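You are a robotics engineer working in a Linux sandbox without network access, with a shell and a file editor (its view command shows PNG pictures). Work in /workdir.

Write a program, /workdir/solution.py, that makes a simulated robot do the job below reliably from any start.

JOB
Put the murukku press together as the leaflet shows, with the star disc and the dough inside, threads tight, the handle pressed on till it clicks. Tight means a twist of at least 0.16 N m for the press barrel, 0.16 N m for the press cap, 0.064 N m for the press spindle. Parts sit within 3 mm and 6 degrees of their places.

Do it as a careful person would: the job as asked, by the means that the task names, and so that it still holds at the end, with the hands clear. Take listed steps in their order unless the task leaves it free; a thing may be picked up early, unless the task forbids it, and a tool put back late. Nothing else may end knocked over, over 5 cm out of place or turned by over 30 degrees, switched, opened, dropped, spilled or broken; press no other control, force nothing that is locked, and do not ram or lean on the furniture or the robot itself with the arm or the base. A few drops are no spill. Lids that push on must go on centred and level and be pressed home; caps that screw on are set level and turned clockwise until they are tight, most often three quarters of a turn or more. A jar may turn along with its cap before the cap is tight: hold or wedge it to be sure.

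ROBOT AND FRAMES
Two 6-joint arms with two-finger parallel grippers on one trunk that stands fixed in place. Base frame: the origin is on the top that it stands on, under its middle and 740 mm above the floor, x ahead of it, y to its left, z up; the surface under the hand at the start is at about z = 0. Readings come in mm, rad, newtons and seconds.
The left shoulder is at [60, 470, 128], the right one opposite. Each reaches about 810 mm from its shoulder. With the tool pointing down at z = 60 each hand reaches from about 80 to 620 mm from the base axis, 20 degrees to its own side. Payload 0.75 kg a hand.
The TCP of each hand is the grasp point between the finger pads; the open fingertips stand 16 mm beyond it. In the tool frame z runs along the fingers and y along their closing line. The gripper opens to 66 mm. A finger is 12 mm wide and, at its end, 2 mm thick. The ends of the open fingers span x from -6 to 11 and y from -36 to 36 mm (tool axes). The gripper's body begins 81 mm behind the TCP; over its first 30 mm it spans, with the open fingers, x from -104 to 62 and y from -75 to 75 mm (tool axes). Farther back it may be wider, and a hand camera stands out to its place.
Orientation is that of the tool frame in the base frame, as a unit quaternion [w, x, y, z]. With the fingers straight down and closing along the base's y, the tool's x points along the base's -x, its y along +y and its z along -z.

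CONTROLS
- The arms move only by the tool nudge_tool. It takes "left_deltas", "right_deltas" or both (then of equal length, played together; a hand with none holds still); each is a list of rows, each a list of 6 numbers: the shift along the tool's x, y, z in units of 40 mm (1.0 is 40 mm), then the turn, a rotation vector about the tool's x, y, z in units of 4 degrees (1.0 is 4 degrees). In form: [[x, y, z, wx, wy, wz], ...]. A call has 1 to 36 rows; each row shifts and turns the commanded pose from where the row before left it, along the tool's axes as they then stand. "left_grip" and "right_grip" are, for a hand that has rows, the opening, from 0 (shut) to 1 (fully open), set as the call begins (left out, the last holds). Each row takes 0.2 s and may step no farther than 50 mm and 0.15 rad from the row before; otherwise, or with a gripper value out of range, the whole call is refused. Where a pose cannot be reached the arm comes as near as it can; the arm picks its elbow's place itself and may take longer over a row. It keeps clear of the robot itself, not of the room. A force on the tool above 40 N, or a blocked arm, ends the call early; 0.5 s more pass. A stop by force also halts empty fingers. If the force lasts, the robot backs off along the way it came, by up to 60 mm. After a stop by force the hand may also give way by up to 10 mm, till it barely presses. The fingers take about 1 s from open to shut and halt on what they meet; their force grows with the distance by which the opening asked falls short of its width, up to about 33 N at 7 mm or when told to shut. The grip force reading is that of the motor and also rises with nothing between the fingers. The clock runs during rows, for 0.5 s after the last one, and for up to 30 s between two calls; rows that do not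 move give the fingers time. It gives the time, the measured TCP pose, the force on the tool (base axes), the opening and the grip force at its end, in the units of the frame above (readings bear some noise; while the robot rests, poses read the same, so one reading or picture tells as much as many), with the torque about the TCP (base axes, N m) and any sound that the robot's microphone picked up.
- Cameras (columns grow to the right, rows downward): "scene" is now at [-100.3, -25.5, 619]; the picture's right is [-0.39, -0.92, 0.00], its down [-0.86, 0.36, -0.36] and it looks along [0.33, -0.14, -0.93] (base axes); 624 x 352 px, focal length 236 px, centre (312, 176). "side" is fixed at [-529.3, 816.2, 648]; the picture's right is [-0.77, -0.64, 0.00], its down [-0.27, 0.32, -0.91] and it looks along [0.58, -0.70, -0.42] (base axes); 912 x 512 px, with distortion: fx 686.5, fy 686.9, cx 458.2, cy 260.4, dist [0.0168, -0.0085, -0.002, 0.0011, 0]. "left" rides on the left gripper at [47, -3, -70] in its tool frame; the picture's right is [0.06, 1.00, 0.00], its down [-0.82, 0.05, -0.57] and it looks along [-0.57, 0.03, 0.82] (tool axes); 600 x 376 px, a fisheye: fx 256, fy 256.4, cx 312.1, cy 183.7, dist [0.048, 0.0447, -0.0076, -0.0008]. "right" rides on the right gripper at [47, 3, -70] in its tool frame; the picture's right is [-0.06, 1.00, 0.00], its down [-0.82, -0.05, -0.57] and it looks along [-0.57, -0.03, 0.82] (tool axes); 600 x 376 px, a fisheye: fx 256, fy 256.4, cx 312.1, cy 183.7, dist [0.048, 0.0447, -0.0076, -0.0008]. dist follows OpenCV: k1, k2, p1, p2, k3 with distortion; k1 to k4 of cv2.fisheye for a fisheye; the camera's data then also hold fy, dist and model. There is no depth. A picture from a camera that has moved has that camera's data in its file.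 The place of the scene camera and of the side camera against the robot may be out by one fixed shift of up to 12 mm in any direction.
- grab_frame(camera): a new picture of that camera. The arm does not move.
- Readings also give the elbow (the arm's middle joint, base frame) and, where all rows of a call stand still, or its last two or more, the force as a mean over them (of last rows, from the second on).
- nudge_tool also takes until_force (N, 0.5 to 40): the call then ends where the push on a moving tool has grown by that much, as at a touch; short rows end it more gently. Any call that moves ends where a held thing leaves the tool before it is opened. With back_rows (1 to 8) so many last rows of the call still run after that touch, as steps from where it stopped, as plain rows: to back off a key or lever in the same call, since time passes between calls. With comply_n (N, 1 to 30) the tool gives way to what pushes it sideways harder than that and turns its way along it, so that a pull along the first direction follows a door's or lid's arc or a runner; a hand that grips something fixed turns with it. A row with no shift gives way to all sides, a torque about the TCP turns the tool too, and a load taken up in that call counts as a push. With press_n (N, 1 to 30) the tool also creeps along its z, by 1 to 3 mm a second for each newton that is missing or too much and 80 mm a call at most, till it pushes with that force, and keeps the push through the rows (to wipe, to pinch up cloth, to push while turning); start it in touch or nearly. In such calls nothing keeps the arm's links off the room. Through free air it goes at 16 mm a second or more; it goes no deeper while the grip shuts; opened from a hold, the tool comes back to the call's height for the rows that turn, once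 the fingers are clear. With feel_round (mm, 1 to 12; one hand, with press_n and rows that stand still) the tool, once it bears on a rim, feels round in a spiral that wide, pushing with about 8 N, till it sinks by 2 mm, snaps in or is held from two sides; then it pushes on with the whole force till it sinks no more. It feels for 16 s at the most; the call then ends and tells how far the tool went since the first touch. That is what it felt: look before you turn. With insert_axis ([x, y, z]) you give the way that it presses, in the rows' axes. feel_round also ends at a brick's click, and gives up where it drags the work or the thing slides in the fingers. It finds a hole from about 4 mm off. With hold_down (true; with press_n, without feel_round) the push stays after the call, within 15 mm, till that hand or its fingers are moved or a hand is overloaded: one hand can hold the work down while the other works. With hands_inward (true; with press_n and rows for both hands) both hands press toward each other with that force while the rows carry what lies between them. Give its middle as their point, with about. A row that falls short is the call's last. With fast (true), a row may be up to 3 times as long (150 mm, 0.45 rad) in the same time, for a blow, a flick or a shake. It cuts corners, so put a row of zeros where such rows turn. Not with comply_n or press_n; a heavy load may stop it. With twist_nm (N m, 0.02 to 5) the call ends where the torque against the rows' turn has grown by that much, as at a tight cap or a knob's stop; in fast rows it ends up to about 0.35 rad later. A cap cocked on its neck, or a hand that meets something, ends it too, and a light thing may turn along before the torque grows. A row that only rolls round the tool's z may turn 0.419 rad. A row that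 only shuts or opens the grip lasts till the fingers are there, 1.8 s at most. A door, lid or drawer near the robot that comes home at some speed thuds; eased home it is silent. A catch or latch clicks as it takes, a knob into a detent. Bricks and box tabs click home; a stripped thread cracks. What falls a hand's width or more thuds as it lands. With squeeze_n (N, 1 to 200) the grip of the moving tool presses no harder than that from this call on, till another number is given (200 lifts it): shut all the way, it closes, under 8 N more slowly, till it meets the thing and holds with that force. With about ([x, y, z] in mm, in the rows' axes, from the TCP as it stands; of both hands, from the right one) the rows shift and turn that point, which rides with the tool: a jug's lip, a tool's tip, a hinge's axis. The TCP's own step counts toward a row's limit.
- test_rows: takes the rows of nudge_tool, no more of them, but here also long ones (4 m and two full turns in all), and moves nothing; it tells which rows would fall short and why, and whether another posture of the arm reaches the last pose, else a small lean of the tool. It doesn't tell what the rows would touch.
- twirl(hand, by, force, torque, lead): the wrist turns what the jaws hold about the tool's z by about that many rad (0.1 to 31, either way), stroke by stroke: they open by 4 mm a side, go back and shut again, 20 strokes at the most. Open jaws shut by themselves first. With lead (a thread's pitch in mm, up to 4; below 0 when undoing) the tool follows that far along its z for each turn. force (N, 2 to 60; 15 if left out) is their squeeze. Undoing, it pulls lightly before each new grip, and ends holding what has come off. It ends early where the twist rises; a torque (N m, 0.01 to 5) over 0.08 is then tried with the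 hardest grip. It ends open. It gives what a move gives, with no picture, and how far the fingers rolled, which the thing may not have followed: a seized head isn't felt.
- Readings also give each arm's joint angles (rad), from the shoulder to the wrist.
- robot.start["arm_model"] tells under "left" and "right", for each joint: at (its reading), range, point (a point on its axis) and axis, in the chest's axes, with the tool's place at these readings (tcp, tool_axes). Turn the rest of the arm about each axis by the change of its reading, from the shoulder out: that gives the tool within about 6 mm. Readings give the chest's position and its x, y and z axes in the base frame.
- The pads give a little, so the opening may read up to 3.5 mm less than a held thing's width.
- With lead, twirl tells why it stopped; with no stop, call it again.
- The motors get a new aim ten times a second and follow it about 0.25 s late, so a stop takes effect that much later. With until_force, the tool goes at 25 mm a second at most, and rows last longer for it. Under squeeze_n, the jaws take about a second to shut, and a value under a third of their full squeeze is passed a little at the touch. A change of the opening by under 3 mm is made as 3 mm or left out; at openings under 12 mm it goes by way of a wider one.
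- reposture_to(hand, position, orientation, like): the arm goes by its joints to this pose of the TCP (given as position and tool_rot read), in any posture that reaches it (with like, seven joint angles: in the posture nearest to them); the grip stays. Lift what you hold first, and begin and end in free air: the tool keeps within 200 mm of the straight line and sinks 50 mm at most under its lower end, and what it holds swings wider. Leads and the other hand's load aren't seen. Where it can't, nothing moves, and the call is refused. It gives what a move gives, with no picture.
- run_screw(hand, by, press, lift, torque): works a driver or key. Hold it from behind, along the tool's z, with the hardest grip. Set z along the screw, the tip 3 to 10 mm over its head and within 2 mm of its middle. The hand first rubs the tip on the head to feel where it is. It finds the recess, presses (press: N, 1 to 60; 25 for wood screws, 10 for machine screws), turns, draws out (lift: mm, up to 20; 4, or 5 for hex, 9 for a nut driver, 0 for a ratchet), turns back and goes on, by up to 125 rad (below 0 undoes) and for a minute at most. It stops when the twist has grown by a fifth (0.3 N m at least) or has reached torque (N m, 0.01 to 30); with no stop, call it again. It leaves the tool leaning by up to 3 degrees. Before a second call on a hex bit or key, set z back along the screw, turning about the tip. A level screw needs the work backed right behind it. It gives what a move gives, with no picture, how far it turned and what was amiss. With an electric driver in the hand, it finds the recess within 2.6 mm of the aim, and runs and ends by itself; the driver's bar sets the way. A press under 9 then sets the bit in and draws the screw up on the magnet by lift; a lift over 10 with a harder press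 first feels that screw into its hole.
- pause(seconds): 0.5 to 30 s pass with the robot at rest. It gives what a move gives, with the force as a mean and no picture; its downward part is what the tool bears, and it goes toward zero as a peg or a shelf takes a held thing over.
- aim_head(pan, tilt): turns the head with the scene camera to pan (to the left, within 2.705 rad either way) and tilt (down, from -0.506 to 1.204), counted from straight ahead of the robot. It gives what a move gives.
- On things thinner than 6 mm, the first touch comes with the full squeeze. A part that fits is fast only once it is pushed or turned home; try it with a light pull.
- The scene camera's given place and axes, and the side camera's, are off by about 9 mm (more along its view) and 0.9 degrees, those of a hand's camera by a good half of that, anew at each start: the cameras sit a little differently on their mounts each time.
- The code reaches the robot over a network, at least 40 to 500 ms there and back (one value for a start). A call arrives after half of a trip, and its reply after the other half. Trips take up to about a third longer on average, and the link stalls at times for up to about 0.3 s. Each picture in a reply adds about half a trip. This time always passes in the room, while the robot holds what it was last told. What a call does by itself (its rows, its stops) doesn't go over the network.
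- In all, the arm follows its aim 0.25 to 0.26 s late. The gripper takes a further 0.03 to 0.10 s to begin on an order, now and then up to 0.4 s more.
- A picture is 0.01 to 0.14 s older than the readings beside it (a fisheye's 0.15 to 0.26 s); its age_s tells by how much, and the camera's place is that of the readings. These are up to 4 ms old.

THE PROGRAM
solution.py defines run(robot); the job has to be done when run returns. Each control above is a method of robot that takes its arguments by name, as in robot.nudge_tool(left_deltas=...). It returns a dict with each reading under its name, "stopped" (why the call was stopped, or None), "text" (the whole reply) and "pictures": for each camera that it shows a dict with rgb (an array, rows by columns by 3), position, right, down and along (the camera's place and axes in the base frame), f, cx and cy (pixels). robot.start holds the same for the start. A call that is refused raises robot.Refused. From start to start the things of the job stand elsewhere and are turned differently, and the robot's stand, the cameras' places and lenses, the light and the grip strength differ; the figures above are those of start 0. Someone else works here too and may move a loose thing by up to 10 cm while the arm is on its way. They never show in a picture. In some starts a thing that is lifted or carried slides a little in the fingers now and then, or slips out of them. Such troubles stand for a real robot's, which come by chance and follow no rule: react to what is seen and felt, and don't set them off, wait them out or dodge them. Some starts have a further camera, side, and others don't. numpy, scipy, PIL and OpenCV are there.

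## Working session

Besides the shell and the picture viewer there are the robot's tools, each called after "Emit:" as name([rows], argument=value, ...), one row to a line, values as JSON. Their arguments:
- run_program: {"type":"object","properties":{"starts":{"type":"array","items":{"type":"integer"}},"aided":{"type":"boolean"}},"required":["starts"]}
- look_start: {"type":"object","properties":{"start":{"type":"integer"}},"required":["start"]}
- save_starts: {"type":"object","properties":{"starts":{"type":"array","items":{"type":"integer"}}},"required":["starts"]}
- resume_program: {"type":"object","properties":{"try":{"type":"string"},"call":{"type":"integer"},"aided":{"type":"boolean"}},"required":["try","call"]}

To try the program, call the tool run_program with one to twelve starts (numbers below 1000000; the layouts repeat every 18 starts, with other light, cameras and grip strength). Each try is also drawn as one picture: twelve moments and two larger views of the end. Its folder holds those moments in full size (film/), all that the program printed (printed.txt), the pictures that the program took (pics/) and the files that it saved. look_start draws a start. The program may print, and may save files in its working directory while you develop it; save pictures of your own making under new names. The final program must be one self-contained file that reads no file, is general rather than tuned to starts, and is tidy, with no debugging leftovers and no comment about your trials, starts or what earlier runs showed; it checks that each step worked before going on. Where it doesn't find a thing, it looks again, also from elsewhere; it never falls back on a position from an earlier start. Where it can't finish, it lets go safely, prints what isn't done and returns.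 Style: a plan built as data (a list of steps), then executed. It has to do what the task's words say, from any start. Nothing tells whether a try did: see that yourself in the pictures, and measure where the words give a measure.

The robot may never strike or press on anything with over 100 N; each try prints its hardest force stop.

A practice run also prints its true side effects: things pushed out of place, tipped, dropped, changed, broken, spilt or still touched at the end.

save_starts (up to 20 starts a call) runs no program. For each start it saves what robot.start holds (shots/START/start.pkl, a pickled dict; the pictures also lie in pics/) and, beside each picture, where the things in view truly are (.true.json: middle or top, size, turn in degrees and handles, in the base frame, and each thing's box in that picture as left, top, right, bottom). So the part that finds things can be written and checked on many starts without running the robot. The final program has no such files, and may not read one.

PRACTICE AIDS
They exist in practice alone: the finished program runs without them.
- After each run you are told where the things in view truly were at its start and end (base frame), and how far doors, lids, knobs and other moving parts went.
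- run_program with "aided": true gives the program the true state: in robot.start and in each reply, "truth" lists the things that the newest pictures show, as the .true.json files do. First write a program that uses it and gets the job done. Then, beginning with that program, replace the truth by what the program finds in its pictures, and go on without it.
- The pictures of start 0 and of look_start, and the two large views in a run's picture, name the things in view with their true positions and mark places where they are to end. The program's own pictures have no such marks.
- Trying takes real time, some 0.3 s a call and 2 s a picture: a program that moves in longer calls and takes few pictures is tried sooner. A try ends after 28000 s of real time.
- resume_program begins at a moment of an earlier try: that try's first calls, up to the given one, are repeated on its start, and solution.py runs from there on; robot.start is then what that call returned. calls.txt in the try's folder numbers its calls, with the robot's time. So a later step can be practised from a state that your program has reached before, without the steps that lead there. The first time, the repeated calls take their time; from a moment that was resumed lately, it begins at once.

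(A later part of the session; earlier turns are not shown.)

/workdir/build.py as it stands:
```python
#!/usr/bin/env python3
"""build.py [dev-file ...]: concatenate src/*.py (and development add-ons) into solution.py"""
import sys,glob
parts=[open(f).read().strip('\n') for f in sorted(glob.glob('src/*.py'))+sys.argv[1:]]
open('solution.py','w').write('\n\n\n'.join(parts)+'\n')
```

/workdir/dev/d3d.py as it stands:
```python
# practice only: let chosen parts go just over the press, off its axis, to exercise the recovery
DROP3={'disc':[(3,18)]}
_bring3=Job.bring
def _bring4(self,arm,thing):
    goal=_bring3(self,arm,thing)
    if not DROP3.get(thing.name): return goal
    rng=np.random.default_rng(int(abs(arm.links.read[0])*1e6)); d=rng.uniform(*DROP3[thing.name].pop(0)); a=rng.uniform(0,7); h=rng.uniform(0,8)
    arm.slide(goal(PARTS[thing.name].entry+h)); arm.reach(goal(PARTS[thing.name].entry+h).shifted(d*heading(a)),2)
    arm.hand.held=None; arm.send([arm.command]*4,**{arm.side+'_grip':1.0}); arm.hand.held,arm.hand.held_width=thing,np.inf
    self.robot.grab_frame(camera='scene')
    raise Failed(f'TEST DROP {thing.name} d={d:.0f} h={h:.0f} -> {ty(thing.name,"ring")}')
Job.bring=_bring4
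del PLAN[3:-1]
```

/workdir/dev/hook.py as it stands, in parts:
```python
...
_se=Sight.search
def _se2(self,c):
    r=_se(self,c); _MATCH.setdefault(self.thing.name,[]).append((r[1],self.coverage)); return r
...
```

```bash
cd /workdir && sed -i 's/^def _se2(self,c):/def _se2(self,c=None):/' dev/hook.py && ./build.py dev/hook.py dev/d3d.py && wc -l solution.py && cat src/70_job.py
```

```text
2781 solution.py
# ---------------------------------------------------------------------------------------------
# Skills
# ---------------------------------------------------------------------------------------------

UNFIT = 100
YAWS = np.arange(-180, 180, 15) * DEG
WOUND = 2.9     # the wrist rolls this far to either side
OVER_LEAFLET = 330  # at this height the fingers clear the leaflet's top edge
CARRIED = 60    # lifted so far, a part clears all the low things on the table
BACK = Pose((-25, 0, 0))    # from there the hand's camera sees past what the fingers hold
PAD = Pose((3.8, 0, 0))     # the middle of the fingers' width
OFFSETS = dots(4.5, 0.25)  # at which a loose part may stand off the barrel's axis

# A part that has toppled is taken at one of these heights on its axis, where it has the width given.
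WAISTS = {"ring": {2: 60}, "disc": {1.5: 49}, "barrel": {50: 50, 25: 50, 80: 50}, "dough": {32: 36, 20: 36},
          "piston": {9: 42}, "cap": {7.5: 58}, "spindle": {80: 22, 55: 7, 20: 7}, "handle": {6: 17}}
# A piston that sticks askew is taken by its knob, or by its faces where they stand out of the barrel.
ASKEW_GRASPS = {Pose(R=rot(-np.pi / 2 * EY)) @ drawn_back(hand_at(point, yaw * DEG, pitch * DEG), 11) @ PAD.inv(): width
                for point, yaws, most, width in (((26, 0, 0), (0, 180), 90, 14), ((9, 0, 14), (90, -90), 15, 18))
                for yaw in yaws for pitch in range(-most, most + 1, 15)}
# These go so high on the press that a level hand can set them on; the others change hands to be righted.
SET_SIDEWAYS = "spindle", "handle"


def bearings(thing):
    """The yaws, in a part's axes, at which the fingers can close on it."""
    play = {"ring": 35, "handle": 5}.get(thing.name, 180) * DEG
    return [yaw for yaw in YAWS if abs(wrap(yaw, np.pi)) < play]


def square(grasp):
    """Whether a tool pose in a part's axes points straight along the part."""
    return grasp.tilt > 165 * DEG


def crosswise(grasp):
    return grasp.tilt < 135 * DEG


def opening_for(width):
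    return min(width + 26, 2.4 * width, 66)


def counter_grasps(thing, given, width):
    """The square grasps on a part that leave room for a hand which holds it at given, with some width."""
    part, giver = PARTS[thing.name], hand_shape(round(width))
    taker = hand_shape(round(opening_for(part.width)))
    takes = [hand_at(part.grasp * EZ, yaw) for yaw in bearings(thing)]
    gaps = [min(giver.gap(given.local(take @ taker.surface)), taker.gap(take.local(given @ giver.surface)))
            for take in takes]
    return [takes[i] for i in np.argsort(gaps)[::-1][:4] if gaps[i] > 5]


def awkwardness(thing, grasp, width):
    """A cost for holding a part so; from UNFIT on it cannot be brought to its place with that hold."""
    if not crosswise(grasp):
        return 25 * (not square(grasp)) + 0.3 * abs(wrap(grasp.yaw, np.pi)) / DEG * (thing.name == "ring")
    if thing.name not in SET_SIDEWAYS:
        return 10 * abs(grasp.R[2, 2]) + UNFIT * (not counter_grasps(thing, grasp, width + 6))
    # The camera has to end up over the hand, and the hand must not point upward.
    low = PARTS[thing.name].grasp - grasp.p[2]
    return 30 * abs(grasp.R[2, 2]) + low / 2 + UNFIT * (grasp.R[2, 0] < 0 or grasp.R[2, 2] > 0.25 or low > 45)


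def withdrawn(pose, distance):
    return drawn_back(pose, distance).raised(0.3 * distance)


def wedges():
    """Poses of the shut left fingers 1.5 mm before a wing, in the ring's axes, and their gaps to SWEEP."""
    fingers, face = Shape(0, hand_shape(0).solids[:6]), lattice(np.linspace(36, 62, 8), [-4], [2, 8, 14, 20])
    for yaw, lean, roll in itertools.product((135, 150, 165, 180, 195), (44, 48), (-90, 90)):
        R = hand_at((0, 0, 0), yaw * DEG, lean * DEG).R @ rot(roll * DEG * EZ)
        pose = Pose((50, -4, 8) - R @ (3, 0, 16), R)
        while fingers.distance(pose.local(face)).min() < 1.5:
            pose = pose.shifted(-0.5 * EY)
        gap = SWEEP.gap(pose.raised(-107) @ hand_shape(0).surface)
        if gap > 4:
            yield pose, gap
            yield upright((0, 0, 0), np.pi) @ pose, gap


# The room that a hand needs to roll all the way round, with z up from its TCP.
SWEEP = Shape(0, [Tube(0, norm(np.maximum(abs(box.low), abs(box.high))[:2]), -box.high[2], -box.low[2])
                  for box in hand_shape(62).solids])
WEDGES = list(wedges())


class Job:
    """The skills that the plan calls on. Each can be called again after it has failed."""

    def __init__(self, robot):
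        self.robot, self.world = robot, World(robot.start)
        self.arms = {side: Arm(robot, self.world, side) for side in SIDE}
        self.left, self.right, self.ring = self.arms["left"], self.arms["right"], self.world["ring"]
        self.wedged = None      # the left tool's pose in the ring's axes, while it holds the ring
        self.turned = {}        # how far each part that sits on its thread has been turned
        self.origins = {}       # where each part was taken from
        self.pictures = {}      # the newest one of each camera
        self.taps_left = 7      # to bring the dough to the barrel's middle

    @property
    def press(self):
        return self.world.group(self.ring)

    def other(self, arm):
        return self.left if arm is self.right else self.right

    def holder(self, thing):
        return next((arm for arm in self.arms.values() if arm.hand.held is thing), None)

    def in_press(self, thing):
        return self.ring.pose.inv() @ thing.pose

    def over_press(self, thing):
        return thing is not self.ring and norm(self.ring.pose.local(thing.middle)[:2]) < 35

    # Looking

    def look(self, camera, *sought, data=None):
        """Take a picture into the belief; gives the things that it confirms."""
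        data = data or self.robot.grab_frame(camera=camera)["pictures"][camera]
        self.pictures[camera] = picture = self.world.develop(camera, data)
        self.world.take_stock(picture)
        return self.world.update(picture, sought)

    def watch(self, arm, thing):
        """Look with a hand's camera; the thing has to be about where it was thought to be."""
        before, thing.missed = thing.pose, False
        seen = self.look(arm.side, thing)
        if thing.missed or norm(thing.pose.p - before.p) > 20 or thing.pose.R[:, 2] @ before.R[:, 2] < 0.8:
            raise Failed(f"the {thing.name} is not where it was")
        return thing in seen

    def survey(self):
        """Find the things, and learn the arms' errors from a few views of them."""
        self.look("scene", data=self.robot.start["pictures"]["scene"])
        for arm in self.arms.values():
            arm.rise_to(OVER_LEAFLET)
            self.park(arm)
            self.look(arm.side)
        self.look("scene")
        for arm in (self.right, self.left):
            self.make_way(arm)
            self.go_near(arm, [(170, 130, 190)], (100, 120, 140))
            self.look(arm.side)

    def lookouts(self, thing):
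        """Moves to one place after another from which a thing might be seen; yields the camera to use."""
        arms = sorted(self.arms.values(), key=lambda arm: arm.side != PARTS[thing.name].side)
        x, y, z = thing.middle if thing.base else (150, 0, 0)
        for place in (None, (170, 130, 190), (90, 260, 230), (250, 280, 230)):
            for arm, yaws in itertools.product(arms, ((60, 90, 120), (-120, -90, -60))):
                try:
                    self.make_way(arm)
                    self.go_near(arm, [place or (x, SIDE[arm.side] * y, max(160, z + 65))], yaws, 0)
                except Failed:
                    continue
                yield arm.side
            with contextlib.suppress(Failed):
                self.withdraw()
            thing.fallen = self.world.group(thing) == [thing] and not (self.left.hand.held or self.right.hand.held)
            yield "scene"

    def find(self, thing):
        """Look for a thing, from more and more places, until it is seen."""
        if thing.base is None or thing.missed:
            self.look("scene")
        cameras = self.lookouts(thing)
        while True:
            if thing.base and thing.fallen and not thing.missed:
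                self.examine(thing)
            if thing.base and not thing.missed:
                return
            camera = next(cameras, None)
            if camera is None:
                raise Failed(f"the {thing.name} is nowhere to be seen")
            self.look(camera, thing)
            if thing.missed and thing.parent is self.world.belief:
                self.world.seek_again(thing, self.pictures[camera], 400)

    def examine(self, thing):
        """Tell from close by how a part lies that may have fallen; it counts as missed if it is not there."""
        size = SHAPES[thing.name].height
        for _ in range(2):
            x, y, z = thing.middle
            height = max(50, size, z + size / 2) + 45
            # From above, the barrel's rim would pass for the part's own edge.
            aside = Pose((75, 0, 45) if self.over_press(thing) and z > 80 else (0, 0, 0))
            poses = [hand_at((x, y, height + rise), yaw, pitch * DEG) @ aside
                     for yaw in YAWS[::2] for rise, pitch in ((0, 0), (50, 0), (30, -25), (30, 25))]
            try:
                arm, pose = self.choose_arm(thing, {pose: [pose] for pose in poses}, width=lambda _: 66,
                                            penalty=lambda pose: pose.p[2] / 2 + 60 * (np.pi - pose.tilt))
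            except Failed:
                return
            arm.grip(66)
            arm.travel(pose)
            self.look(arm.side)
            thing.missed = not self.world.seek_again(thing, self.pictures[arm.side], 200)
            if thing.missed or norm(thing.middle - (x, y, z)) < 40:
                break
        thing.fallen = thing.missed or thing.pose.tilt > 3 * DEG

    # Getting about

    def go_near(self, arm, places, yaws, within=25):
        """Go to one of some places, which are given for the left hand and mirrored for the right one."""
        sign = SIDE[arm.side]
        poses = [hand_at((x, sign * y, z), -sign * yaw * DEG) for x, y, z in places for yaw in yaws]
        if min(norm(pose.p - arm.hand.pose.p) for pose in poses) > within:
            arm.travel(arm.choose({pose: [pose] for pose in poses}))

    def park(self, arm):
        if arm is self.left:
            self.unwedge()
        self.go_near(arm, [(150, 270, 230), (200, 330, 230)], (70, 100))

    def make_way(self, arm):
        """Free an arm for other work; the other one parks, unless it holds the ring."""
        if arm is self.left:
            self.unwedge()
            self.park(self.right)
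        elif not self.wedged:
            self.park(self.left)

    def back_off(self, arm):
        """Draw back, or rise with a load, until the hand is in free air."""
        for _ in range(5):
            if arm.gaps(arm.links.read, self.world.obstacles(arm.hand)).min() > 15:
                break
            pose = arm.hand.pose
            arm.slide(pose.raised(20) if arm.hand.held else drawn_back(pose, 20), free=False)

    def choose_arm(self, thing, options, **terms):
        """The arm that can best take up one of some options near a part, and the key of that option."""
        for arm in sorted(self.arms.values(), key=lambda arm: arm.side != PARTS[thing.name].side):
            if any(arm.posture_for(poses[-1]) is not None for poses in options.values()):
                self.make_way(arm)
                with contextlib.suppress(Failed):
                    return arm, arm.choose(options, **terms)
        raise Failed(f"neither hand can get at the {thing.name}")

    # Fetching and putting down

    def grasps(self, thing):
        """The tool poses, in a part's axes, that it can be taken with, and its width at each."""
        part, rest = PARTS[thing.name], thing.shape.rest
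        if thing.shape is ASKEW:
            return ASKEW_GRASPS
        if rest.tilt == 0:
            return {hand_at(part.grasp * EZ, yaw, pitch * DEG): part.width
                    for yaw in bearings(thing) for pitch in (0, 25, -25)}
        yaws = bearings(thing) if rest.tilt > 175 * DEG else np.array([0, np.pi]) + np.pi / 2 * (thing.name == "handle")
        return {rest.inv() @ hand_at(rest @ (height * EZ), yaw, pitch * DEG) @ PAD.inv(): width
                for height, width in WAISTS[thing.name].items() for yaw in yaws for pitch in (0, 15, -15, 30, -30)}

    def over_ground(self, thing, pose, opening):
        """How far a tool has to draw back for its fingertips to clear what a part lies on."""
        sides = np.outer([1, -1], opening / 2 + np.array([-8, 0, 6])).ravel()
        tips = pose @ lattice([-5, 11], sides, [16])
        ground = self.world["barrel"].top[2] if thing.shape is ASKEW else self.world.ground(tips)
        return max((ground + 1 - tips[:, 2]).max() / max(-pose.R[2, 2], 0.1), 0)

    def choose_grasp(self, thing):
        """The arm that can best take a part, the width it takes, and its pose at any distance from the grasp."""
        widths, most = self.grasps(thing), 4 if thing.shape is ASKEW else 8 if thing.name == "disc" else 15

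        def shortfall(grasp):
            return self.over_ground(thing, levelled(thing.pose @ grasp), opening_for(widths[grasp]))

        def goal(grasp, distance):
            return drawn_back(levelled(thing.pose @ grasp), distance + shortfall(grasp))

        costs = {grasp: awkwardness(thing, grasp, width) + 150 * abs((thing.pose @ grasp).R[2, 1]) + 2 * shortfall(grasp)
                 for grasp, width in widths.items() if shortfall(grasp) < most}
        options = {grasp: [goal(grasp, 0), goal(grasp, 45), goal(grasp, 0).raised(PARTS[thing.name].lift + 15)]
                   for grasp in costs}
        arm, grasp = self.choose_arm(thing, options, but=[thing], penalty=costs.get,
                                     width=lambda grasp: opening_for(widths[grasp]))
        return arm, widths[grasp], functools.partial(goal, grasp)

    def rake(self, thing):
        """Hook one open finger over a part that has rolled against something, and draw it out."""
        around, body = self.world.standing([thing]), thing.pose @ thing.shape.surface
        options, costs = {}, {}
        for (grasp, width), side, angle in itertools.product(self.grasps(thing).items(), (1, -1), (80, 55, 35)):
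            over, behind, _ = width / 2 * heading(angle * DEG)
            hook = levelled(thing.pose @ grasp) @ Pose((0, side * (32 - behind), -13.5 - over))
            hook = drawn_back(hook, self.over_ground(thing, hook, 66))
            way = 45 * side * hook.R[:, 1]
            room = min(shape.gap(at.local(body + share * way)) for shape, at in around for share in (0.5, 1))
            if room > 5:
                options[hook] = [hook, drawn_back(hook, 30), hook.shifted(way)]
                costs[hook] = 2 * (80 - angle) + 40 - room
        arm, hook = self.choose_arm(thing, options, but=[thing], width=lambda _: 66, penalty=costs.get)
< truncated lines 298-668 >
...g.enclosed = True

    def dough_offset(self):
        """How far the dough stands off the barrel's axis, going by the dark bevel round its top."""
        contrast = sum(self.contrast(picture, 14.2, 15.6, 35) + self.contrast(picture, 19.4, 18, 39)
                       for picture, _ in self.views_into_press(self.world["dough"]))
        return OFFSETS[np.argmax(contrast)]

    def tap(self, offset):
        """Reach down round the barrel and tap it toward the dough, which lags behind. Then push it back."""
        barrel, around = self.world["barrel"], self.world.standing(self.press)
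        toward, length = np.arctan2(offset[1], offset[0]), 45 + 3 * norm(offset)

        def goal(key, shift, rise=0):
            way, facing, pitch = key
            return hand_at(barrel.pose @ ((41 + rise) * EZ) + shift * heading(way), way + facing, pitch)

        def clear(way):
            swept = np.vstack([self.ring.pose.shifted(s * heading(way)) @ self.ring.shape.surface for s in (-5, 8, 18)])
            return all(shape.gap(at.local(swept)) > 0 for shape, at in around)

        ways = filter(clear, toward + np.array([0, 20, -20, 40, -40]) * DEG)
        keys = itertools.product(ways, (np.pi / 2, -np.pi / 2), (10 * DEG, 25 * DEG))
        options = {key: [goal(key, -12), goal(key, 24), goal(key, 0, 92)] for key in keys}
        arm, key = self.choose_arm(self.world["dough"], options, but=self.press, width=lambda _: 66,
                                   penalty=lambda key: 60 * abs(key[0] - toward))
        arm.grip(66)
        arm.travel(goal(key, 0, 92))
        self.watch(arm, barrel)
        arm.settle(goal(key, 0, 92), 2, height=4)
        arm.slide(goal(key, 0))
        self.ring.unsettle(5, 4)
        arm.slide(goal(key, -12), 5, free=False)
        with contextlib.suppress(Failed):   # near its own body the robot cuts the flick short
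            arm.flick(length * heading(key[0]))
        for shift, rise, pace in ((-12, 0, 5), (0, 0, 8), (0, 92, 12)):
            arm.slide(goal(key, shift, rise), pace, free=False)

    def centre_dough(self):
        """The dough has some play in the barrel, and may have landed against its wall."""
        while self.taps_left:
            self.taps_left -= 1
            offset = self.dough_offset()
            if norm(offset) < 2:
                return
            self.tap(offset)
        print("The dough may stand off the barrel's middle.")

    def set_on(self, name):
        """Set a part level on its thread or peg. A hand that can turn it keeps hold of it."""
        part, thing = PARTS[name], self.world[name]
        if thing not in self.turned and self.fell_in(thing):
            self.turned[thing] = 0.0
        if thing not in self.turned:
            arm = self.fetch(thing)
            goal = self.bring(arm, thing)
            self.world.heard = ""
            arm.slide(goal(part.rest), 4, free=False)
            arm.press(4)
            arm.press(4)
            self.check_depth(arm, thing)
            self.turned[thing] = 0.0
            if not self.can_turn(arm):
                self.leave(arm)

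    def leave(self, arm):
        """Let go of a part that sits on its thread or peg, and rise clear of it."""
        arm.press(0)
        thing = arm.hand.held
        part, slanting = PARTS[thing.name], not square(thing.own)
        self.let_go(arm, None if slanting else 66)
        self.expect_in_press(thing, 0.3)
        pose = arm.hand.pose
        arm.slide(drawn_back(pose, 50) if slanting else pose.raised(thing.shape.height + 20 - part.grasp), 8)

    # Screwing

    def wedge_pose(self, place, least=2):
        """Where, in the ring's axes, the shut left fingers best keep a wing from turning clockwise."""
        arm, rated = self.left, {}
        obstacles = self.world.standing(self.press + [self.world["barrel"]])
        for pose, gap in WEDGES:
            points = np.vstack([withdrawn(place @ pose, back) @ hand_shape(0).surface for back in (0, 40)])
            room = min(shape.gap(at.local(points)) for shape, at in obstacles)
            angles = arm.posture_for(place @ pose) if room > least else None
            if angles is not None and arm.posture_for(withdrawn(place @ pose, 40)) is not None:
                rated[pose] = min(room / 2, gap) - 20 * max(0.6 - angles[4], 0)
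        return max(rated, key=rated.get, default=None)

    def wedge(self):
        """Have the left fingers stand before a wing of the ring, if there is room for them."""
        arm, ring = self.left, self.ring
        off = norm((ring.pose @ self.wedged).p - arm.hand.pose.p) if self.wedged else np.inf
        if off > 15:
            self.unwedge()
            pose = self.wedge_pose(ring.pose)
            if pose is None:
                return self.park(arm)
            arm.grip(0, 10)
            arm.travel(withdrawn(ring.pose @ pose, 40))
            ring.unsettle(2, 5)
            self.watch(arm, ring)
            self.wedged = pose.shifted(4 * unit(np.cross(EZ, pose.p)))
            arm.reach(withdrawn(ring.pose @ pose, 15), 1.5, height=2)
            self.watch(arm, ring)
            arm.reach(ring.pose @ pose, 2, pace=6)
        if off > 5:
            arm.reach(ring.pose @ self.wedged, 1.5, pace=6)

    def unwedge(self):
        if self.wedged:
            self.wedged, pose = None, self.left.hand.pose
            aside = 8 * unit(np.cross(pose.p - self.ring.pose.p, EZ))
            self.left.slide(withdrawn(pose, 40).shifted(aside), free=False)

    def grip_in_press(self, thing, roll):
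        """Take a centred grip from above on a part in the press, at about a given roll of the wrist."""
        arm, grasp = self.right, PARTS[thing.name].grasp

        def along(yaw):
            return yaw + wrap(thing.pose.yaw - yaw, np.pi) * bool(thing.shape.period)

        if arm.hand.width < 64:
            arm.grip(66)
        angles = arm.posture_over(thing.top + 20 * EZ, roll)
        if angles is not None:
            yaw = arm.pose_at(angles).yaw
            angles[5] -= (along(yaw) - yaw) * arm.clockwise
        arm.travel(angles)
        self.watch(arm, thing)
        yaw = along(arm.hand.pose.yaw)
        arm.settle(hand_at(thing.top + 20 * EZ, yaw), 1.5, height=3)
        arm.reach(hand_at(thing.pose @ (grasp * EZ), yaw), 1.3, pace=6)
        self.take_hold(arm, thing, PARTS[thing.name].width)

    def stroke(self, thing):
        """Turn the held part as far as the wrist goes. Tells if the full twist was met."""
        arm, part = self.right, PARTS[thing.name]
        needed, resisted = 2 * np.pi * part.turns, False
        while (room := WOUND - arm.links.read[5] * arm.clockwise) > 0.1:
            # Unwedged, the ring is held by the table's friction. Pressing also slackens the wrist.
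            arm.press(4 if self.wedged else 16)
            start, loose = arm.links.read[5], needed - 0.45 - self.turned[thing]
            slow = resisted or loose < 0.15
            angle = min(room, 1.25 if slow else loose)
            stopped = arm.turn(angle, 0.035 if slow else 0.15, (part.rest - part.home) * angle / needed,
                               twist_nm=part.twist if slow else part.twist / 2)
            self.turned[thing] += (arm.links.read[5] - start) * arm.clockwise
            if stopped and "torque" not in stopped:
                raise Failed("the right hand met something")
            if stopped and slow:
                return True
            resisted = bool(stopped)
        return False

    def tighten(self, name):
        """Turn a part down its thread, stroke by stroke, while the left hand holds the ring."""
        arm, part, thing = self.right, PARTS[name], self.world[name]
        needed = 2 * np.pi * part.turns
        self.set_on(name)
        while self.turned[thing] < needed + 2.5 * np.pi:
            if self.wedged:
                self.look("left")
            self.wedge()
            if arm.hand.held is None:
                self.grip_in_press(thing, -WOUND * arm.clockwise)
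            tight = self.stroke(thing)
            if tight and self.turned[thing] < needed - 0.7:
                break
            self.leave(arm)
            if tight:
                return
        self.take_off(thing)
        raise Failed(f"the {name} did not take its thread")

    def take_off(self, thing):
        """Undo a part that jams or spins idly, and lift it off its thread."""
        arm, part = self.right, PARTS[thing.name]
        left = min(self.turned[thing], 2 * np.pi * part.turns) + 0.5
        while left > 0.1:
            if arm.hand.held:
                self.leave(arm)
            self.grip_in_press(thing, WOUND * arm.clockwise)
            angle = min(left, 2 * WOUND)
            arm.turn(-angle, 0.15, (part.home - part.rest) * angle / (2 * np.pi * part.turns))
            left -= angle
            self.turned[thing] = max(left - 0.5, 0)
        del self.turned[thing]
        arm.slide(arm.hand.pose.raised(part.entry - part.rest + 12), 4, free=False)

    # The handle

    @property
    def clicked(self):
        return "snap" in self.world.heard

    def push(self, forces):
        """Bear down harder and harder, till something is heard to snap home."""
        for force in forces:
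            if not self.clicked:
                self.right.press(force)

    def skew(self, thing):
        return wrap(self.in_press(thing).yaw, np.pi)

    def push_gripped(self, thing):
        """Turn the handle in line with the ring's wings, and push it as hard as the grip holds it."""
        arm = self.right
        self.wedge()
        if arm.hand.held is None:
            self.grip_in_press(thing, 0)
        for _ in range(3):
            self.look("left")
            skew = self.skew(thing)
            if abs(skew) < 2 * DEG or self.clicked:
                break
            arm.turn(skew, max(abs(skew) / 8, 0.02))
            self.look("right")
        self.push((7, 10, 13))

    def push_with_tips(self, thing):
        """Push the handle from above with the shut fingertips."""
        def goal(rise, yaw):
            return hand_at(thing.top + (16 + rise) * EZ, thing.pose.yaw + yaw) @ PAD.inv()

        arm = self.right
        yaw = arm.choose({yaw: [goal(12, yaw)] for yaw in (np.pi / 2, -np.pi / 2)}, self.press, lambda _: 0)
        arm.slide(Pose(goal(12, yaw).p, arm.hand.pose.R))
        arm.travel(goal(12, yaw))
        self.watch(arm, thing)
        if abs(self.skew(thing)) > 5 * DEG:
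            raise Failed(f"the {thing.name} has turned out of line")
        arm.grip(0)
        arm.reach(goal(4, yaw), pace=5)
        arm.slide(goal(-1, yaw), 3, free=False)
        self.push((5, 10, 15, 19, 23, 27, 31, 35))
        arm.press(0)
        arm.slide(arm.hand.pose.raised(15), 6)
        arm.grip(66)

    def press_home(self, name):
        """Press the handle on till it clicks."""
        thing = self.world[name]
        self.set_on(name)
        if not self.clicked:
            self.push_gripped(thing)
        if self.right.hand.held:
            self.leave(self.right)
        if not self.clicked:
            self.push_with_tips(thing)
        if not self.clicked:
            raise Failed(f"the {name} did not click")
        thing.loosen(spread(0.5, 1.5, 1, 3))
        self.inspect(thing)

    # Ending, and getting over trouble

    def withdraw(self):
        for arm in (self.right, self.left):
            self.park(arm)

    def lose(self, thing):
        """A part has to be sought. It may lie anyhow, even on top of the press."""
        x, y, _ = middle = thing.middle
        z = PARTS[thing.name].entry if self.over_press(thing) else self.world.ground(middle[None])[0]
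        thing.put(upright((x, y, z), thing.pose.yaw), spread(6, 6, 3))
        thing.shape, thing.enclosed = SHAPES[thing.name], False
        thing.as_found = thing.missed = thing.fallen = True
        self.turned.pop(thing, None)

    def note_drop(self, arm):
        thing = arm.hand.release()
        if thing in self.turned:
            self.expect_in_press(thing, 0.3)
        else:
            self.lose(thing)
        arm.grip(66)

    def recover(self, afresh):
        """Get both hands into free air and see how things stand; afresh, a held part is put down too."""
        for arm in self.arms.values():
            arm.shun_choice()
            if arm.hand.lost_hold:
                self.note_drop(arm)
            elif arm.hand.held in self.turned:
                self.leave(arm)
        self.unwedge()
        for arm in sorted(self.arms.values(), key=lambda arm: bool(arm.hand.held)):
            self.back_off(arm)
        self.look("scene")
        for arm in self.arms.values():
            if afresh and (thing := arm.hand.held):
                self.make_way(arm)
                self.put_aside(arm)
                thing.fallen = not arm.hand.held

    def give_up(self):
        """Put down whatever is still held, and take the hands away."""
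        for arm in self.arms.values():
                if arm.hand.held:
                    self.make_way(arm)
                    self.put_aside(arm)
                self.park(arm)


# ---------------------------------------------------------------------------------------------
# The plan
# ---------------------------------------------------------------------------------------------

PLAN = [
    ("find the parts", Job.survey),
    ("stand the ring where both hands reach it", Job.make_room),
    ("lay the star disc into the ring", Job.put_in, "disc"),
    ("set the barrel into the ring", Job.set_on, "barrel"),
    ("tighten the barrel", Job.tighten, "barrel"),
    ("put the dough into the barrel", Job.put_in, "dough"),
    ("have the dough stand in the middle", Job.centre_dough),
    ("put the piston onto the dough", Job.put_in, "piston"),
    ("set the cap onto the barrel", Job.set_on, "cap"),
    ("tighten the cap", Job.tighten, "cap"),
    ("set the spindle into the cap", Job.set_on, "spindle"),
    ("tighten the spindle", Job.tighten, "spindle"),
    ("set the handle onto the spindle", Job.set_on, "handle"),
    ("press the handle on till it clicks", Job.press_home, "handle"),
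    ("take the hands away", Job.withdraw),
]
ATTEMPTS = 12


def carry_out(job, title, skill, *arguments):
    """Do one step of the plan, trying again after trouble. Tells if it was done."""
    for attempt in range(1, ATTEMPTS + 1):
        try:
            skill(job, *arguments)
            return True
        except Exception as trouble:
            print(f"{title}: {trouble}")
                job.recover(afresh=attempt % 4 == 0)
    return False


def run(robot):
    job = Job(robot)
    for number, step in enumerate(PLAN):
        if not carry_out(job, *step):
            job.give_up()
            print("Not done:", "; ".join(title for title, *_ in PLAN[number:]))
            return
    print("The press is assembled.")
```

Emit:
run_program(starts=[60], aided=true)

```text
start 60: the program ran to its end; ended at 161 s after 77 calls; force stops 0; side effects: none; picture: runs/058_start60/film.png
truly, at the start (base frame, mm): press foot ring middle [104.0, 12.0, 12.0], turned -81.0 degrees; star disc middle [20.0, 223.0, 28.0], turned -85.0 degrees; roll of dough middle [177.0, 268.0, 40.0], turned -89.0 degrees; press piston middle [67.0, -160.0, 16.0], turned -66.0 degrees; press barrel middle [131.0, 130.0, 53.0], turned -103.0 degrees; press cap middle [-29.0, -282.0, 13.0], turned -60.0 degrees; press spindle middle [203.0, -135.0, 63.0], turned -88.0 degrees; press handle middle [207.0, -250.0, 28.0], turned -88.0 degrees; murukku press leaflet middle [366.0, 98.0, 133.0], turned -91.0 degrees; spindle holder middle [205.0, -210.0, 19.0], turned -88.0 degrees; steel saucer middle [177.0, 268.0, 6.0], turned -89.0 degrees; ribbon disc middle [27.0, 141.0, 28.0], turned -85.0 degrees; disc holder middle [20.0, 223.0, 13.0], turned -85.0 degrees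; fine-hole disc middle [14.0, 306.0, 28.0], turned -85.0 degrees
truly, at the end (base frame, mm): press foot ring middle [104.0, 12.0, 12.0], turned -81.0 degrees; star disc middle [103.0, 12.0, 6.0], turned 61.0 degrees; roll of dough middle [177.0, 268.0, 40.0], turned -89.0 degrees; press piston middle [67.0, -160.0, 16.0], turned -66.0 degrees; press barrel middle [131.0, 130.0, 53.0], turned -103.0 degrees; press cap middle [-29.0, -282.0, 13.0], turned -60.0 degrees; press spindle middle [203.0, -135.0, 63.0], turned -88.0 degrees; press handle middle [207.0, -250.0, 28.0], turned -88.0 degrees; steel saucer middle [177.0, 268.0, 6.0], turned -89.0 degrees; spindle holder middle [205.0, -210.0, 19.0], turned -88.0 degrees; fine-hole disc middle [14.0, 306.0, 28.0], turned -85.0 degrees; disc holder middle [20.0, 223.0, 13.0], turned -85.0 degrees; ribbon disc middle [27.0, 141.0, 28.0], turned -85.0 degrees; murukku press leaflet middle [366.0, 98.0, 133.0], turned -91.0 degrees
@44 lay the star disc into the ring: TEST DROP disc d=18 h=4 -> disc@44 [109, 10] yaw59 z1 t20 ring@44 [104, 12] yaw-81 z0 t0
@77 The press is assembled.
```

```bash
cd /workdir && sed -n 296,670p src/70_job.py
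```

```text
        arm, hook = self.choose_arm(thing, options, but=[thing], width=lambda _: 66, penalty=costs.get)
        _, above, end = options[hook]
        arm.grip(66)
        arm.travel(above)
        arm.settle(above, 1.5)
        for pose, pace in ((hook, 4), (end, 3), (end.raised(40), 8)):
            arm.slide(pose, pace, free=False)
        self.lose(thing)

    def fetch(self, thing):
        """Have a part held so that it can be put into the press. Gives the arm that holds it."""
        arm = self.holder(thing) or self.pick_up(thing)
        if awkwardness(thing, thing.own.inv(), arm.hand.width) >= UNFIT:
            self.put_aside(arm)
            raise Failed(f"the {thing.name} has to be taken another way")
        return self.hand_over(arm) if crosswise(thing.own) and thing.name not in SET_SIDEWAYS else arm

    def close_in(self, arm, thing, goal, short=0):
        """Bring the open fingers round a part, looking at it on the way."""
        arm.travel(goal(45))
        thing.unsettle(4, 3)
        seen = self.watch(arm, thing)
        arm.reach(goal(22), 1.5, height=3)
        thing.unsettle(1)
        if not (self.watch(arm, thing) or seen):
            thing.missed = True
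            raise Failed(f"the {thing.name} cannot be made out")
        arm.reach(goal(short), pace=8)
        thing.unsettle(1)
        self.watch(arm, thing)
        arm.settle(goal(short))

    def pick_up(self, thing):
        self.look("scene")
        self.find(thing)
        try:
            arm, width, goal = self.choose_grasp(thing)
        except Failed:
            self.rake(thing)
            raise
        arm.grip(opening_for(width))
        overview = goal(150 - goal(0).p[2])
        if goal(0).p[2] < 80 and arm.has_room(overview, 15):
            arm.travel(overview)
            self.watch(arm, thing)
        flat = thing.name == "disc" and thing.pose.p[2] < self.world.ground(circle(30, 0) + thing.pose.p).max() + 6
        self.close_in(arm, thing, goal, 3 * flat)
        if flat:
            arm.slide(goal(-2), 3, free=False)
            arm.press(1)
        self.origins[thing] = thing.pose
        self.take_hold(arm, thing, width)
        clear = arm.hand.pose.raised(CARRIED)
        arm.slide(clear if arm.has_room(clear, 12) else arm.hand.pose.raised(PARTS[thing.name].lift), 10)
        self.look(arm.side)
        return arm

    def take_hold(self, arm, thing, width):
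        opening = arm.hand.width
        if abs(arm.grip(0, PARTS[thing.name].squeeze) - width + 1) > 4:
            arm.grip(opening)
            raise Failed(f"the fingers missed the {thing.name}")
        if giver := self.holder(thing):
            giver.hand.release()
        arm.hand.hold(thing)

    def let_go(self, arm, opening=None):
        thing = arm.hand.release()
        arm.grip(opening or arm.hand.width + 9)
        return thing

    def meeting(self, giver, taker):
        """A pose in free air for the giver's load, and the grasp that the taker can then make on it."""
        thing, random = giver.hand.held, np.random.default_rng(len(giver.shunned))
        given = thing.own.inv()
        takes = counter_grasps(thing, given, giver.hand.width + 6)
        if not takes:
            raise Failed(f"the {thing.name} cannot be handed over")
        turns = Rotation.random(3000, random).as_matrix()
        fingers = np.stack([turns @ given.R[:, 2], -turns[:, :, 2]], 1)
        inward = np.outer([-SIDE[giver.side], -SIDE[taker.side]], 0.5 * EY) - EZ
        turns = turns[np.argsort((norm(fingers - inward) ** 2).sum(1))[:400]]
        options, costs = {}, {}
        for R, p in zip(turns, random.uniform((70, -100, 140), (240, 100, 280), (len(turns), 3))):
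            place = Pose(p - R @ thing.shape.middle, R)
            for take in takes:
                angles = taker.posture_for(place @ take)
                if angles is not None and taker.posture_for(drawn_back(place @ take, 60)) is not None:
                    options[place, take] = [place @ given, drawn_back(place @ given, 60)]
                    gaps = taker.gaps(angles, self.world.standing())
                    costs[place, take] = taker.strain(angles) + (np.maximum(40 - gaps, 0) ** 2).sum() / 4
        return giver.choose(options, penalty=costs.get)

    def hand_over(self, giver):
        """Pass a part that was picked up toppled to the other hand, which takes it the proper way."""
        thing, taker = giver.hand.held, self.other(giver)
        width = PARTS[thing.name].width
        self.park(taker)
        taker.grip(opening_for(width))
        place, take = self.meeting(giver, taker)
        giver.travel(place @ thing.own.inv())
        self.look(giver.side)
        giver.hand.hold(giver.hand.release())
        giver.hand.loosen(spread(3, tilt=1.5))
        self.close_in(taker, thing, lambda distance: drawn_back(thing.pose @ take, distance))
        self.take_hold(taker, thing, width)
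        giver.grip(giver.hand.width + 14)
        giver.slide(drawn_back(giver.hand.pose, 60), 8)
        self.make_way(taker)
        self.look(taker.side)
        return taker

    def put_down(self, arm, place, roll=None):
        """Set what the hand holds down at a place outside the press."""
        thing = arm.hand.held
        lift, pivot = PARTS[thing.name].lift, place @ thing.shape.middle

        def goal(rise, yaw):
            return upright(pivot + rise * EZ, yaw) @ place.shifted(-pivot) @ thing.own.inv()

        under = [other for other in self.world.known() if other.shape.distance(other.pose.local(place.p[None])) < 17]
        yaws = (0, np.pi) if SHAPES[thing.name].period else YAWS
        yaw = arm.choose({yaw: [goal(0, yaw), goal(lift, yaw)] for yaw in yaws}, under, roll=roll)
        arm.travel(goal(lift, yaw))
        self.look(arm.side)
        arm.reach(goal(lift - 8, yaw), tip=thing.own.p)
        arm.slide(goal(0, yaw), 4, free=False)
        arm.press(2)
        arm.press(0)
        pose = thing.pose
        self.let_go(arm)
        thing.put(upright((*pose.p[:2], place.p[2]), pose.yaw), spread(5, 0.3, 0.2, 4 * bool(thing.shape.period)))
        thing.as_found = True
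        arm.slide(drawn_back(arm.hand.pose, 30), 8)
        if place.tilt > 5 * DEG:
            self.lose(thing)
        else:
            self.watch(arm, thing)

    def put_aside(self, arm):
        """Put what a hand holds back on its holder, or else on a free spot of the table."""
        thing, around = arm.hand.held, self.world.obstacles(arm.hand)
        origin = self.origins[thing]
        on_holder = origin.p[2] > 8 and origin.tilt < 5 * DEG and norm(self.ring.pose.local(origin.p)[:2]) > 40
        places = [origin] if on_holder else []
        foot = np.r_[origin.p[:2], (origin @ thing.shape.surface)[:, 2].min()]
        rest = origin.shifted(-foot) if crosswise(thing.own) else upright((0, 0, 0), origin.yaw)
        spots = lattice(np.arange(20, 280, 20), SIDE[arm.side] * np.arange(-40, 320, 20), [0])
        room = np.min([shape.distance(at.local(spots + 5 * EZ)) for shape, at in around], axis=0)
        places += [rest.shifted(spot) for spot in spots[np.argsort(-room)[:6]]]
        for place in places:
            if arm.hand.held and not arm.hand.lost_hold:
                with contextlib.suppress(Failed):
                    self.put_down(arm, place, roll=np.pi / 2)

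    # Finding room for the work

    def suits(self, place, room, drifts=(-35, -18, 0)):
        """Whether both hands can work on a press at a place, also after the ring has drifted round."""
        for arm, height in ((self.left, 206), (self.right, 256)):
            beyond = place.p + 1.6 * room * unit((place.p - arm.links.points[0]) * (1, 1, 0))
            if arm.posture_over(beyond + height * EZ) is None:
                return False
        around = self.world.standing(self.press + [self.world["barrel"]])
        swept = np.vstack([place.raised(height) @ SWEEP.surface for height in (103, 225)])
        return (all(shape.gap(at.local(swept)) > room for shape, at in around)
                and all(self.wedge_pose(place @ upright((0, 0, 0), turn * DEG), room) for turn in drifts))

    def work_place(self):
        """The nearest place at which the ring, as it is held, can be set down and worked on."""
        ring = self.ring
        now, around = ring.pose, self.world.standing([ring])
        needs = np.vstack([ring.shape.surface, circle(45, 5), circle(55, 40), ring.own.local(hand_shape(66).surface)])
        steps = sorted(lattice(*[np.arange(-150, 151, 10)] * 2, [0, -15, 15, -30, 30, 45, 60]), key=norm)
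        for demands, (dx, dy, turn) in itertools.product(((15,), (8,), (8, [0]), (4, [])), steps):
            place = upright((now.p[0] + dx, now.p[1] + dy, 0), now.yaw + turn * DEG)
            if all(shape.gap(at.local(place @ needs)) > 10 for shape, at in around) and self.suits(place, *demands):
                return place
        raise Failed("no place for the ring that both hands reach")

    def make_room(self):
        """Leave the ring where it is if it can be worked on there, else move it no more than needed."""
        ring = self.ring
        if not self.holder(ring):
            self.find(ring)
        if self.holder(ring) or ring.fallen or not self.suits(ring.pose, 9):
            self.put_down(self.fetch(ring), self.work_place())

    # Putting parts into the press

    def step_aside(self, arm, pose, support):
        """The level step from a pose, in the tool's axes, after which its camera sees the support past the load."""
        thing = arm.hand.held

        def shown(shift):
            tool = pose.shifted(shift)
            blockers = [(thing.shape, tool @ thing.own)] + [(member.shape, member.pose) for member in self.press]
            camera = types.SimpleNamespace(pose=tool @ arm.hand.camera.own)
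            sight = Sight(support, self.pictures[arm.side], camera, blockers)
            return sight.coverage * len(sight.X) * sight.pixel * (1 - norm(shift) / 120)

        if square(thing.own):
            return BACK @ Pose((0, 28 * (thing.name == "handle"), 0))
        return Pose(max(upright((0, 0, 0), pose.yaw) @ lattice([0, 25, 50, -25], [0, 28], [0]), key=shown) @ pose.R)

    def bring(self, arm, thing):
        """Hold a part just over its place. Gives the tool's pose for any height of the part."""
        part, ring = PARTS[thing.name], self.ring
        support, long = self.world[part.support], thing.name == "handle"
        self.look("scene")
        self.find(ring)

        def goal(height, yaw):
            return upright((*support.top[:2], ring.pose.p[2] + height), yaw + ring.pose.yaw * long) @ thing.own.inv()

        def lookout(yaw):
            return goal(part.entry + 22, yaw) @ aside

        aside = self.step_aside(arm, goal(part.entry + 22, 0), support)
        yaw = arm.choose({yaw: [goal(part.rest, yaw), lookout(yaw), goal(part.entry + 14, yaw)] for yaw in YAWS},
                         self.press, penalty=lambda yaw: 100 * (long and abs(wrap(yaw, np.pi)) > DEG),
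                         roll=-WOUND * arm.clockwise if part.turns and self.can_turn(arm) else None)
        arm.travel(lookout(yaw))
        ring.unsettle(2, 2)
        seen = self.watch(arm, support)
        arm.reach(goal(part.entry + 12, yaw), 1.3, tip=thing.own.p, height=2.5)
        if support not in self.look(arm.side) and not seen:
            raise Failed(f"the {support.name} cannot be made out")
        arm.reach(goal(part.entry + 3, yaw), pace=5, tip=thing.own.p)
        self.look(arm.side)
        arm.settle(goal(part.entry + 3, yaw), tip=thing.own.p)
        return lambda height: goal(height, yaw)

    def can_turn(self, arm):
        """Whether an arm can turn what it holds by rolling its wrist."""
        return arm is self.right and arm.hand.held.own.tilt > 172 * DEG

    def due_height(self, thing):
        """Where a part should sit in the press, going by how far it has been turned."""
        part = PARTS[thing.name]
        share = min(self.turned.get(thing, 0) / (2 * np.pi * part.turns), 1) if part.turns else 1
        return part.rest + share * (part.home - part.rest)

    def expect_in_press(self, thing, play):
        place = upright(self.due_height(thing) * EZ, self.in_press(thing).yaw)
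        thing.put(place, spread(play, play, play, 20 * bool(thing.shape.period)), self.ring)
        thing.shape, thing.enclosed = SHAPES[thing.name], thing.name == "disc"
        thing.as_found = thing.missed = thing.fallen = False
        self.ring.unsettle(3.5, 6)

    def check_depth(self, arm, thing):
        self.ring.unsettle(1.5, 1)
        self.look(arm.side)
        if self.in_press(thing).p[2] > PARTS[thing.name].inside or thing.pose.tilt > 4 * DEG:
            raise Failed(f"the {thing.name} did not go in")

    def views_into_press(self, thing):
        """Look down on a part in the press from two sides; yields each picture and what it confirms."""
        part = PARTS[thing.name]
        arm = min(self.arms.values(), key=lambda arm: norm(arm.hand.pose.p - thing.top - 60 * EZ))
        height = max(part.entry + 45, part.home + thing.shape.height + 22)
        first = arm.hand.pose.yaw
        for yaws in (first + np.array([0, -0.5, 0.5]), first + np.array([2, -2, 1.3, -1.3])):
            back = Pose() if thing.name == "disc" else BACK
            poses = [hand_at(self.ring.pose @ (height * EZ), yaw) @ back for yaw in yaws]
            arm.travel(arm.choose({pose: [pose] for pose in poses}, roll=arm.links.read[5]))
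            seen = self.look(arm.side, self.ring)
            yield self.pictures[arm.side], seen

    def star_offset(self, picture):
        """Where, off the ring's axis, a picture shows the disc's star; infinitely far if it does not."""
        def metal(offsets):
            points = self.world.camera(picture).pose.local(self.ring.pose.p + (PARTS["disc"].home + 3) * EZ + offsets)
            return picture.sample(picture.material("yellow|brass|bright"), picture.project(points))

        middles = dots(20, 1)[:, None]
        merit = (1 - metal(middles + dots(7, 1)).mean(1)) * metal(middles + circle(12, 0, 36)).mean(1) ** 4
        around = middles[merit.argmax()] + dots(12, 0.5)
        return around[metal(around) < 0.5].mean(0) if merit.max() > 0.25 else np.full(3, np.inf)

    def ease_in(self, offset):
        """Bear on the raised side of the disc, which has caught on the ring's rim, and draw it to the middle."""
        def goal(facing, radius, height):
            way = np.arctan2(offset[1], offset[0])
            return hand_at(self.ring.pose.p + radius * heading(way) + (height + 16) * EZ, way + facing) @ PAD.inv()

        options = {facing: [goal(facing, 19, 8), goal(facing, 19, 55)] for facing in (np.pi / 2, -np.pi / 2)}
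        arm, facing = self.choose_arm(self.world["disc"], options, but=self.press, width=lambda _: 0)
        arm.travel(goal(facing, 19, 55))
        self.watch(arm, self.ring)
        arm.grip(0, 10)
        arm.reach(goal(facing, 19, 24), pace=6)
        self.ring.unsettle(3, 3)
        for radius, height in ((19, 8), (13 - norm(offset), 3), (13 - norm(offset), 40)):
            arm.slide(goal(facing, radius, height), 3, free=False)
        arm.grip(66)

    def lies_flat(self, disc):
        """Whether the disc lies flat in the ring, if need be after easing it in."""
        for tries_left in (3, 2, 1, 0):
            offsets = np.array([self.star_offset(picture) for picture, _ in self.views_into_press(disc)])
            if not (tries_left and 2 < norm(offsets).max() < np.inf):
                return norm(offsets).max() <= 2
            self.ease_in(offsets.mean(0))

    def contrast(self, picture, light, dark, depth):
        """At each of OFFSETS, how much brighter one circle shows than another, at a depth in the barrel."""
        eye, middles = self.world.camera(picture).pose, self.world["barrel"].top - depth * EZ + OFFSETS[:, None]
        pixels = [picture.project(eye.local(middles + circle(radius, 0, 48))) for radius in (light, dark)]
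        tones = [np.log(4 + picture.sample(picture.tones[..., 0], at)) for at in pixels]
        return np.tanh(5 * (tones[0] - tones[1])).mean(1)

    def sits(self, thing):
        """Whether a part that has been let go shows where it should be in the press."""
        if thing.name == "disc":
            return self.lies_flat(thing)
        views, height, before = self.views_into_press(thing), self.due_height(thing), self.ring.pose
        if thing.name == "piston":
            # Its knob shows as a bright spot over its shaded face.
            return any(self.contrast(picture, 5.5, 8.5, 4).max() > 0.8 for picture, _ in views)
        play = 7 if thing.name == "dough" else 3
        for _, seen in views:
            if norm(self.ring.pose.p - before.p) > 12:
                # The press seems to stand elsewhere when the part lies beside its axis.
                self.ring.put(before, spread(4, 0.3, 0.2, 4))
            elif thing in seen and abs(self.in_press(thing).p[2] - height) < play:
                return True
        return False

    def inspect(self, thing):
        for _ in range(2):
            if self.sits(thing):
                return
            self.look("scene")
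        if thing.name != "handle":
            self.lose(thing)
        raise Failed(f"the {thing.name} does not sit in its place")

    def fell_in(self, thing):
        """Whether a part that was dropped over the press has come to rest in its place."""
        if thing.base is None or self.holder(thing) or not self.over_press(thing):
            return False
        self.examine(thing)
        place = self.in_press(thing)
        if thing.missed or thing.name in ("disc", "piston") or (norm(place.p[:2]) < 5 and place.tilt < 4 * DEG):
            self.expect_in_press(thing, 1.5)
            if self.sits(thing):
                return True
            self.lose(thing)
        return False

    def put_in(self, name):
        """Lower a loose part into the press as far as the fingers allow, and let it go."""
        part, thing = PARTS[name], self.world[name]
        if thing.parent is not self.ring and not self.fell_in(thing):
            arm = self.fetch(thing)
            goal = self.bring(arm, thing)
            height = part.rest
            if not square(thing.own):
                fingers = thing.own.local(hand_shape(0).surface)
                height = self.world[part.support].shape.height + PARTS[part.support].home + 2
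                height -= fingers[norm(fingers[:, :2]) < 40, 2].min()
            if part.inside < part.entry:
                arm.slide(goal(part.entry - 10), 4, free=False)
                self.check_depth(arm, thing)
            arm.slide(goal(height), 6, free=False)
            arm.press(0)
            self.let_go(arm)
            self.expect_in_press(thing, 2.5)
            arm.slide(arm.hand.pose.raised(max(part.entry - height, 0) + 25))
        self.inspect(thing)
        thing.enclosed = True

    def dough_offset(self):
        """How far the dough stands off the barrel's axis, going by the dark bevel round its top."""
```

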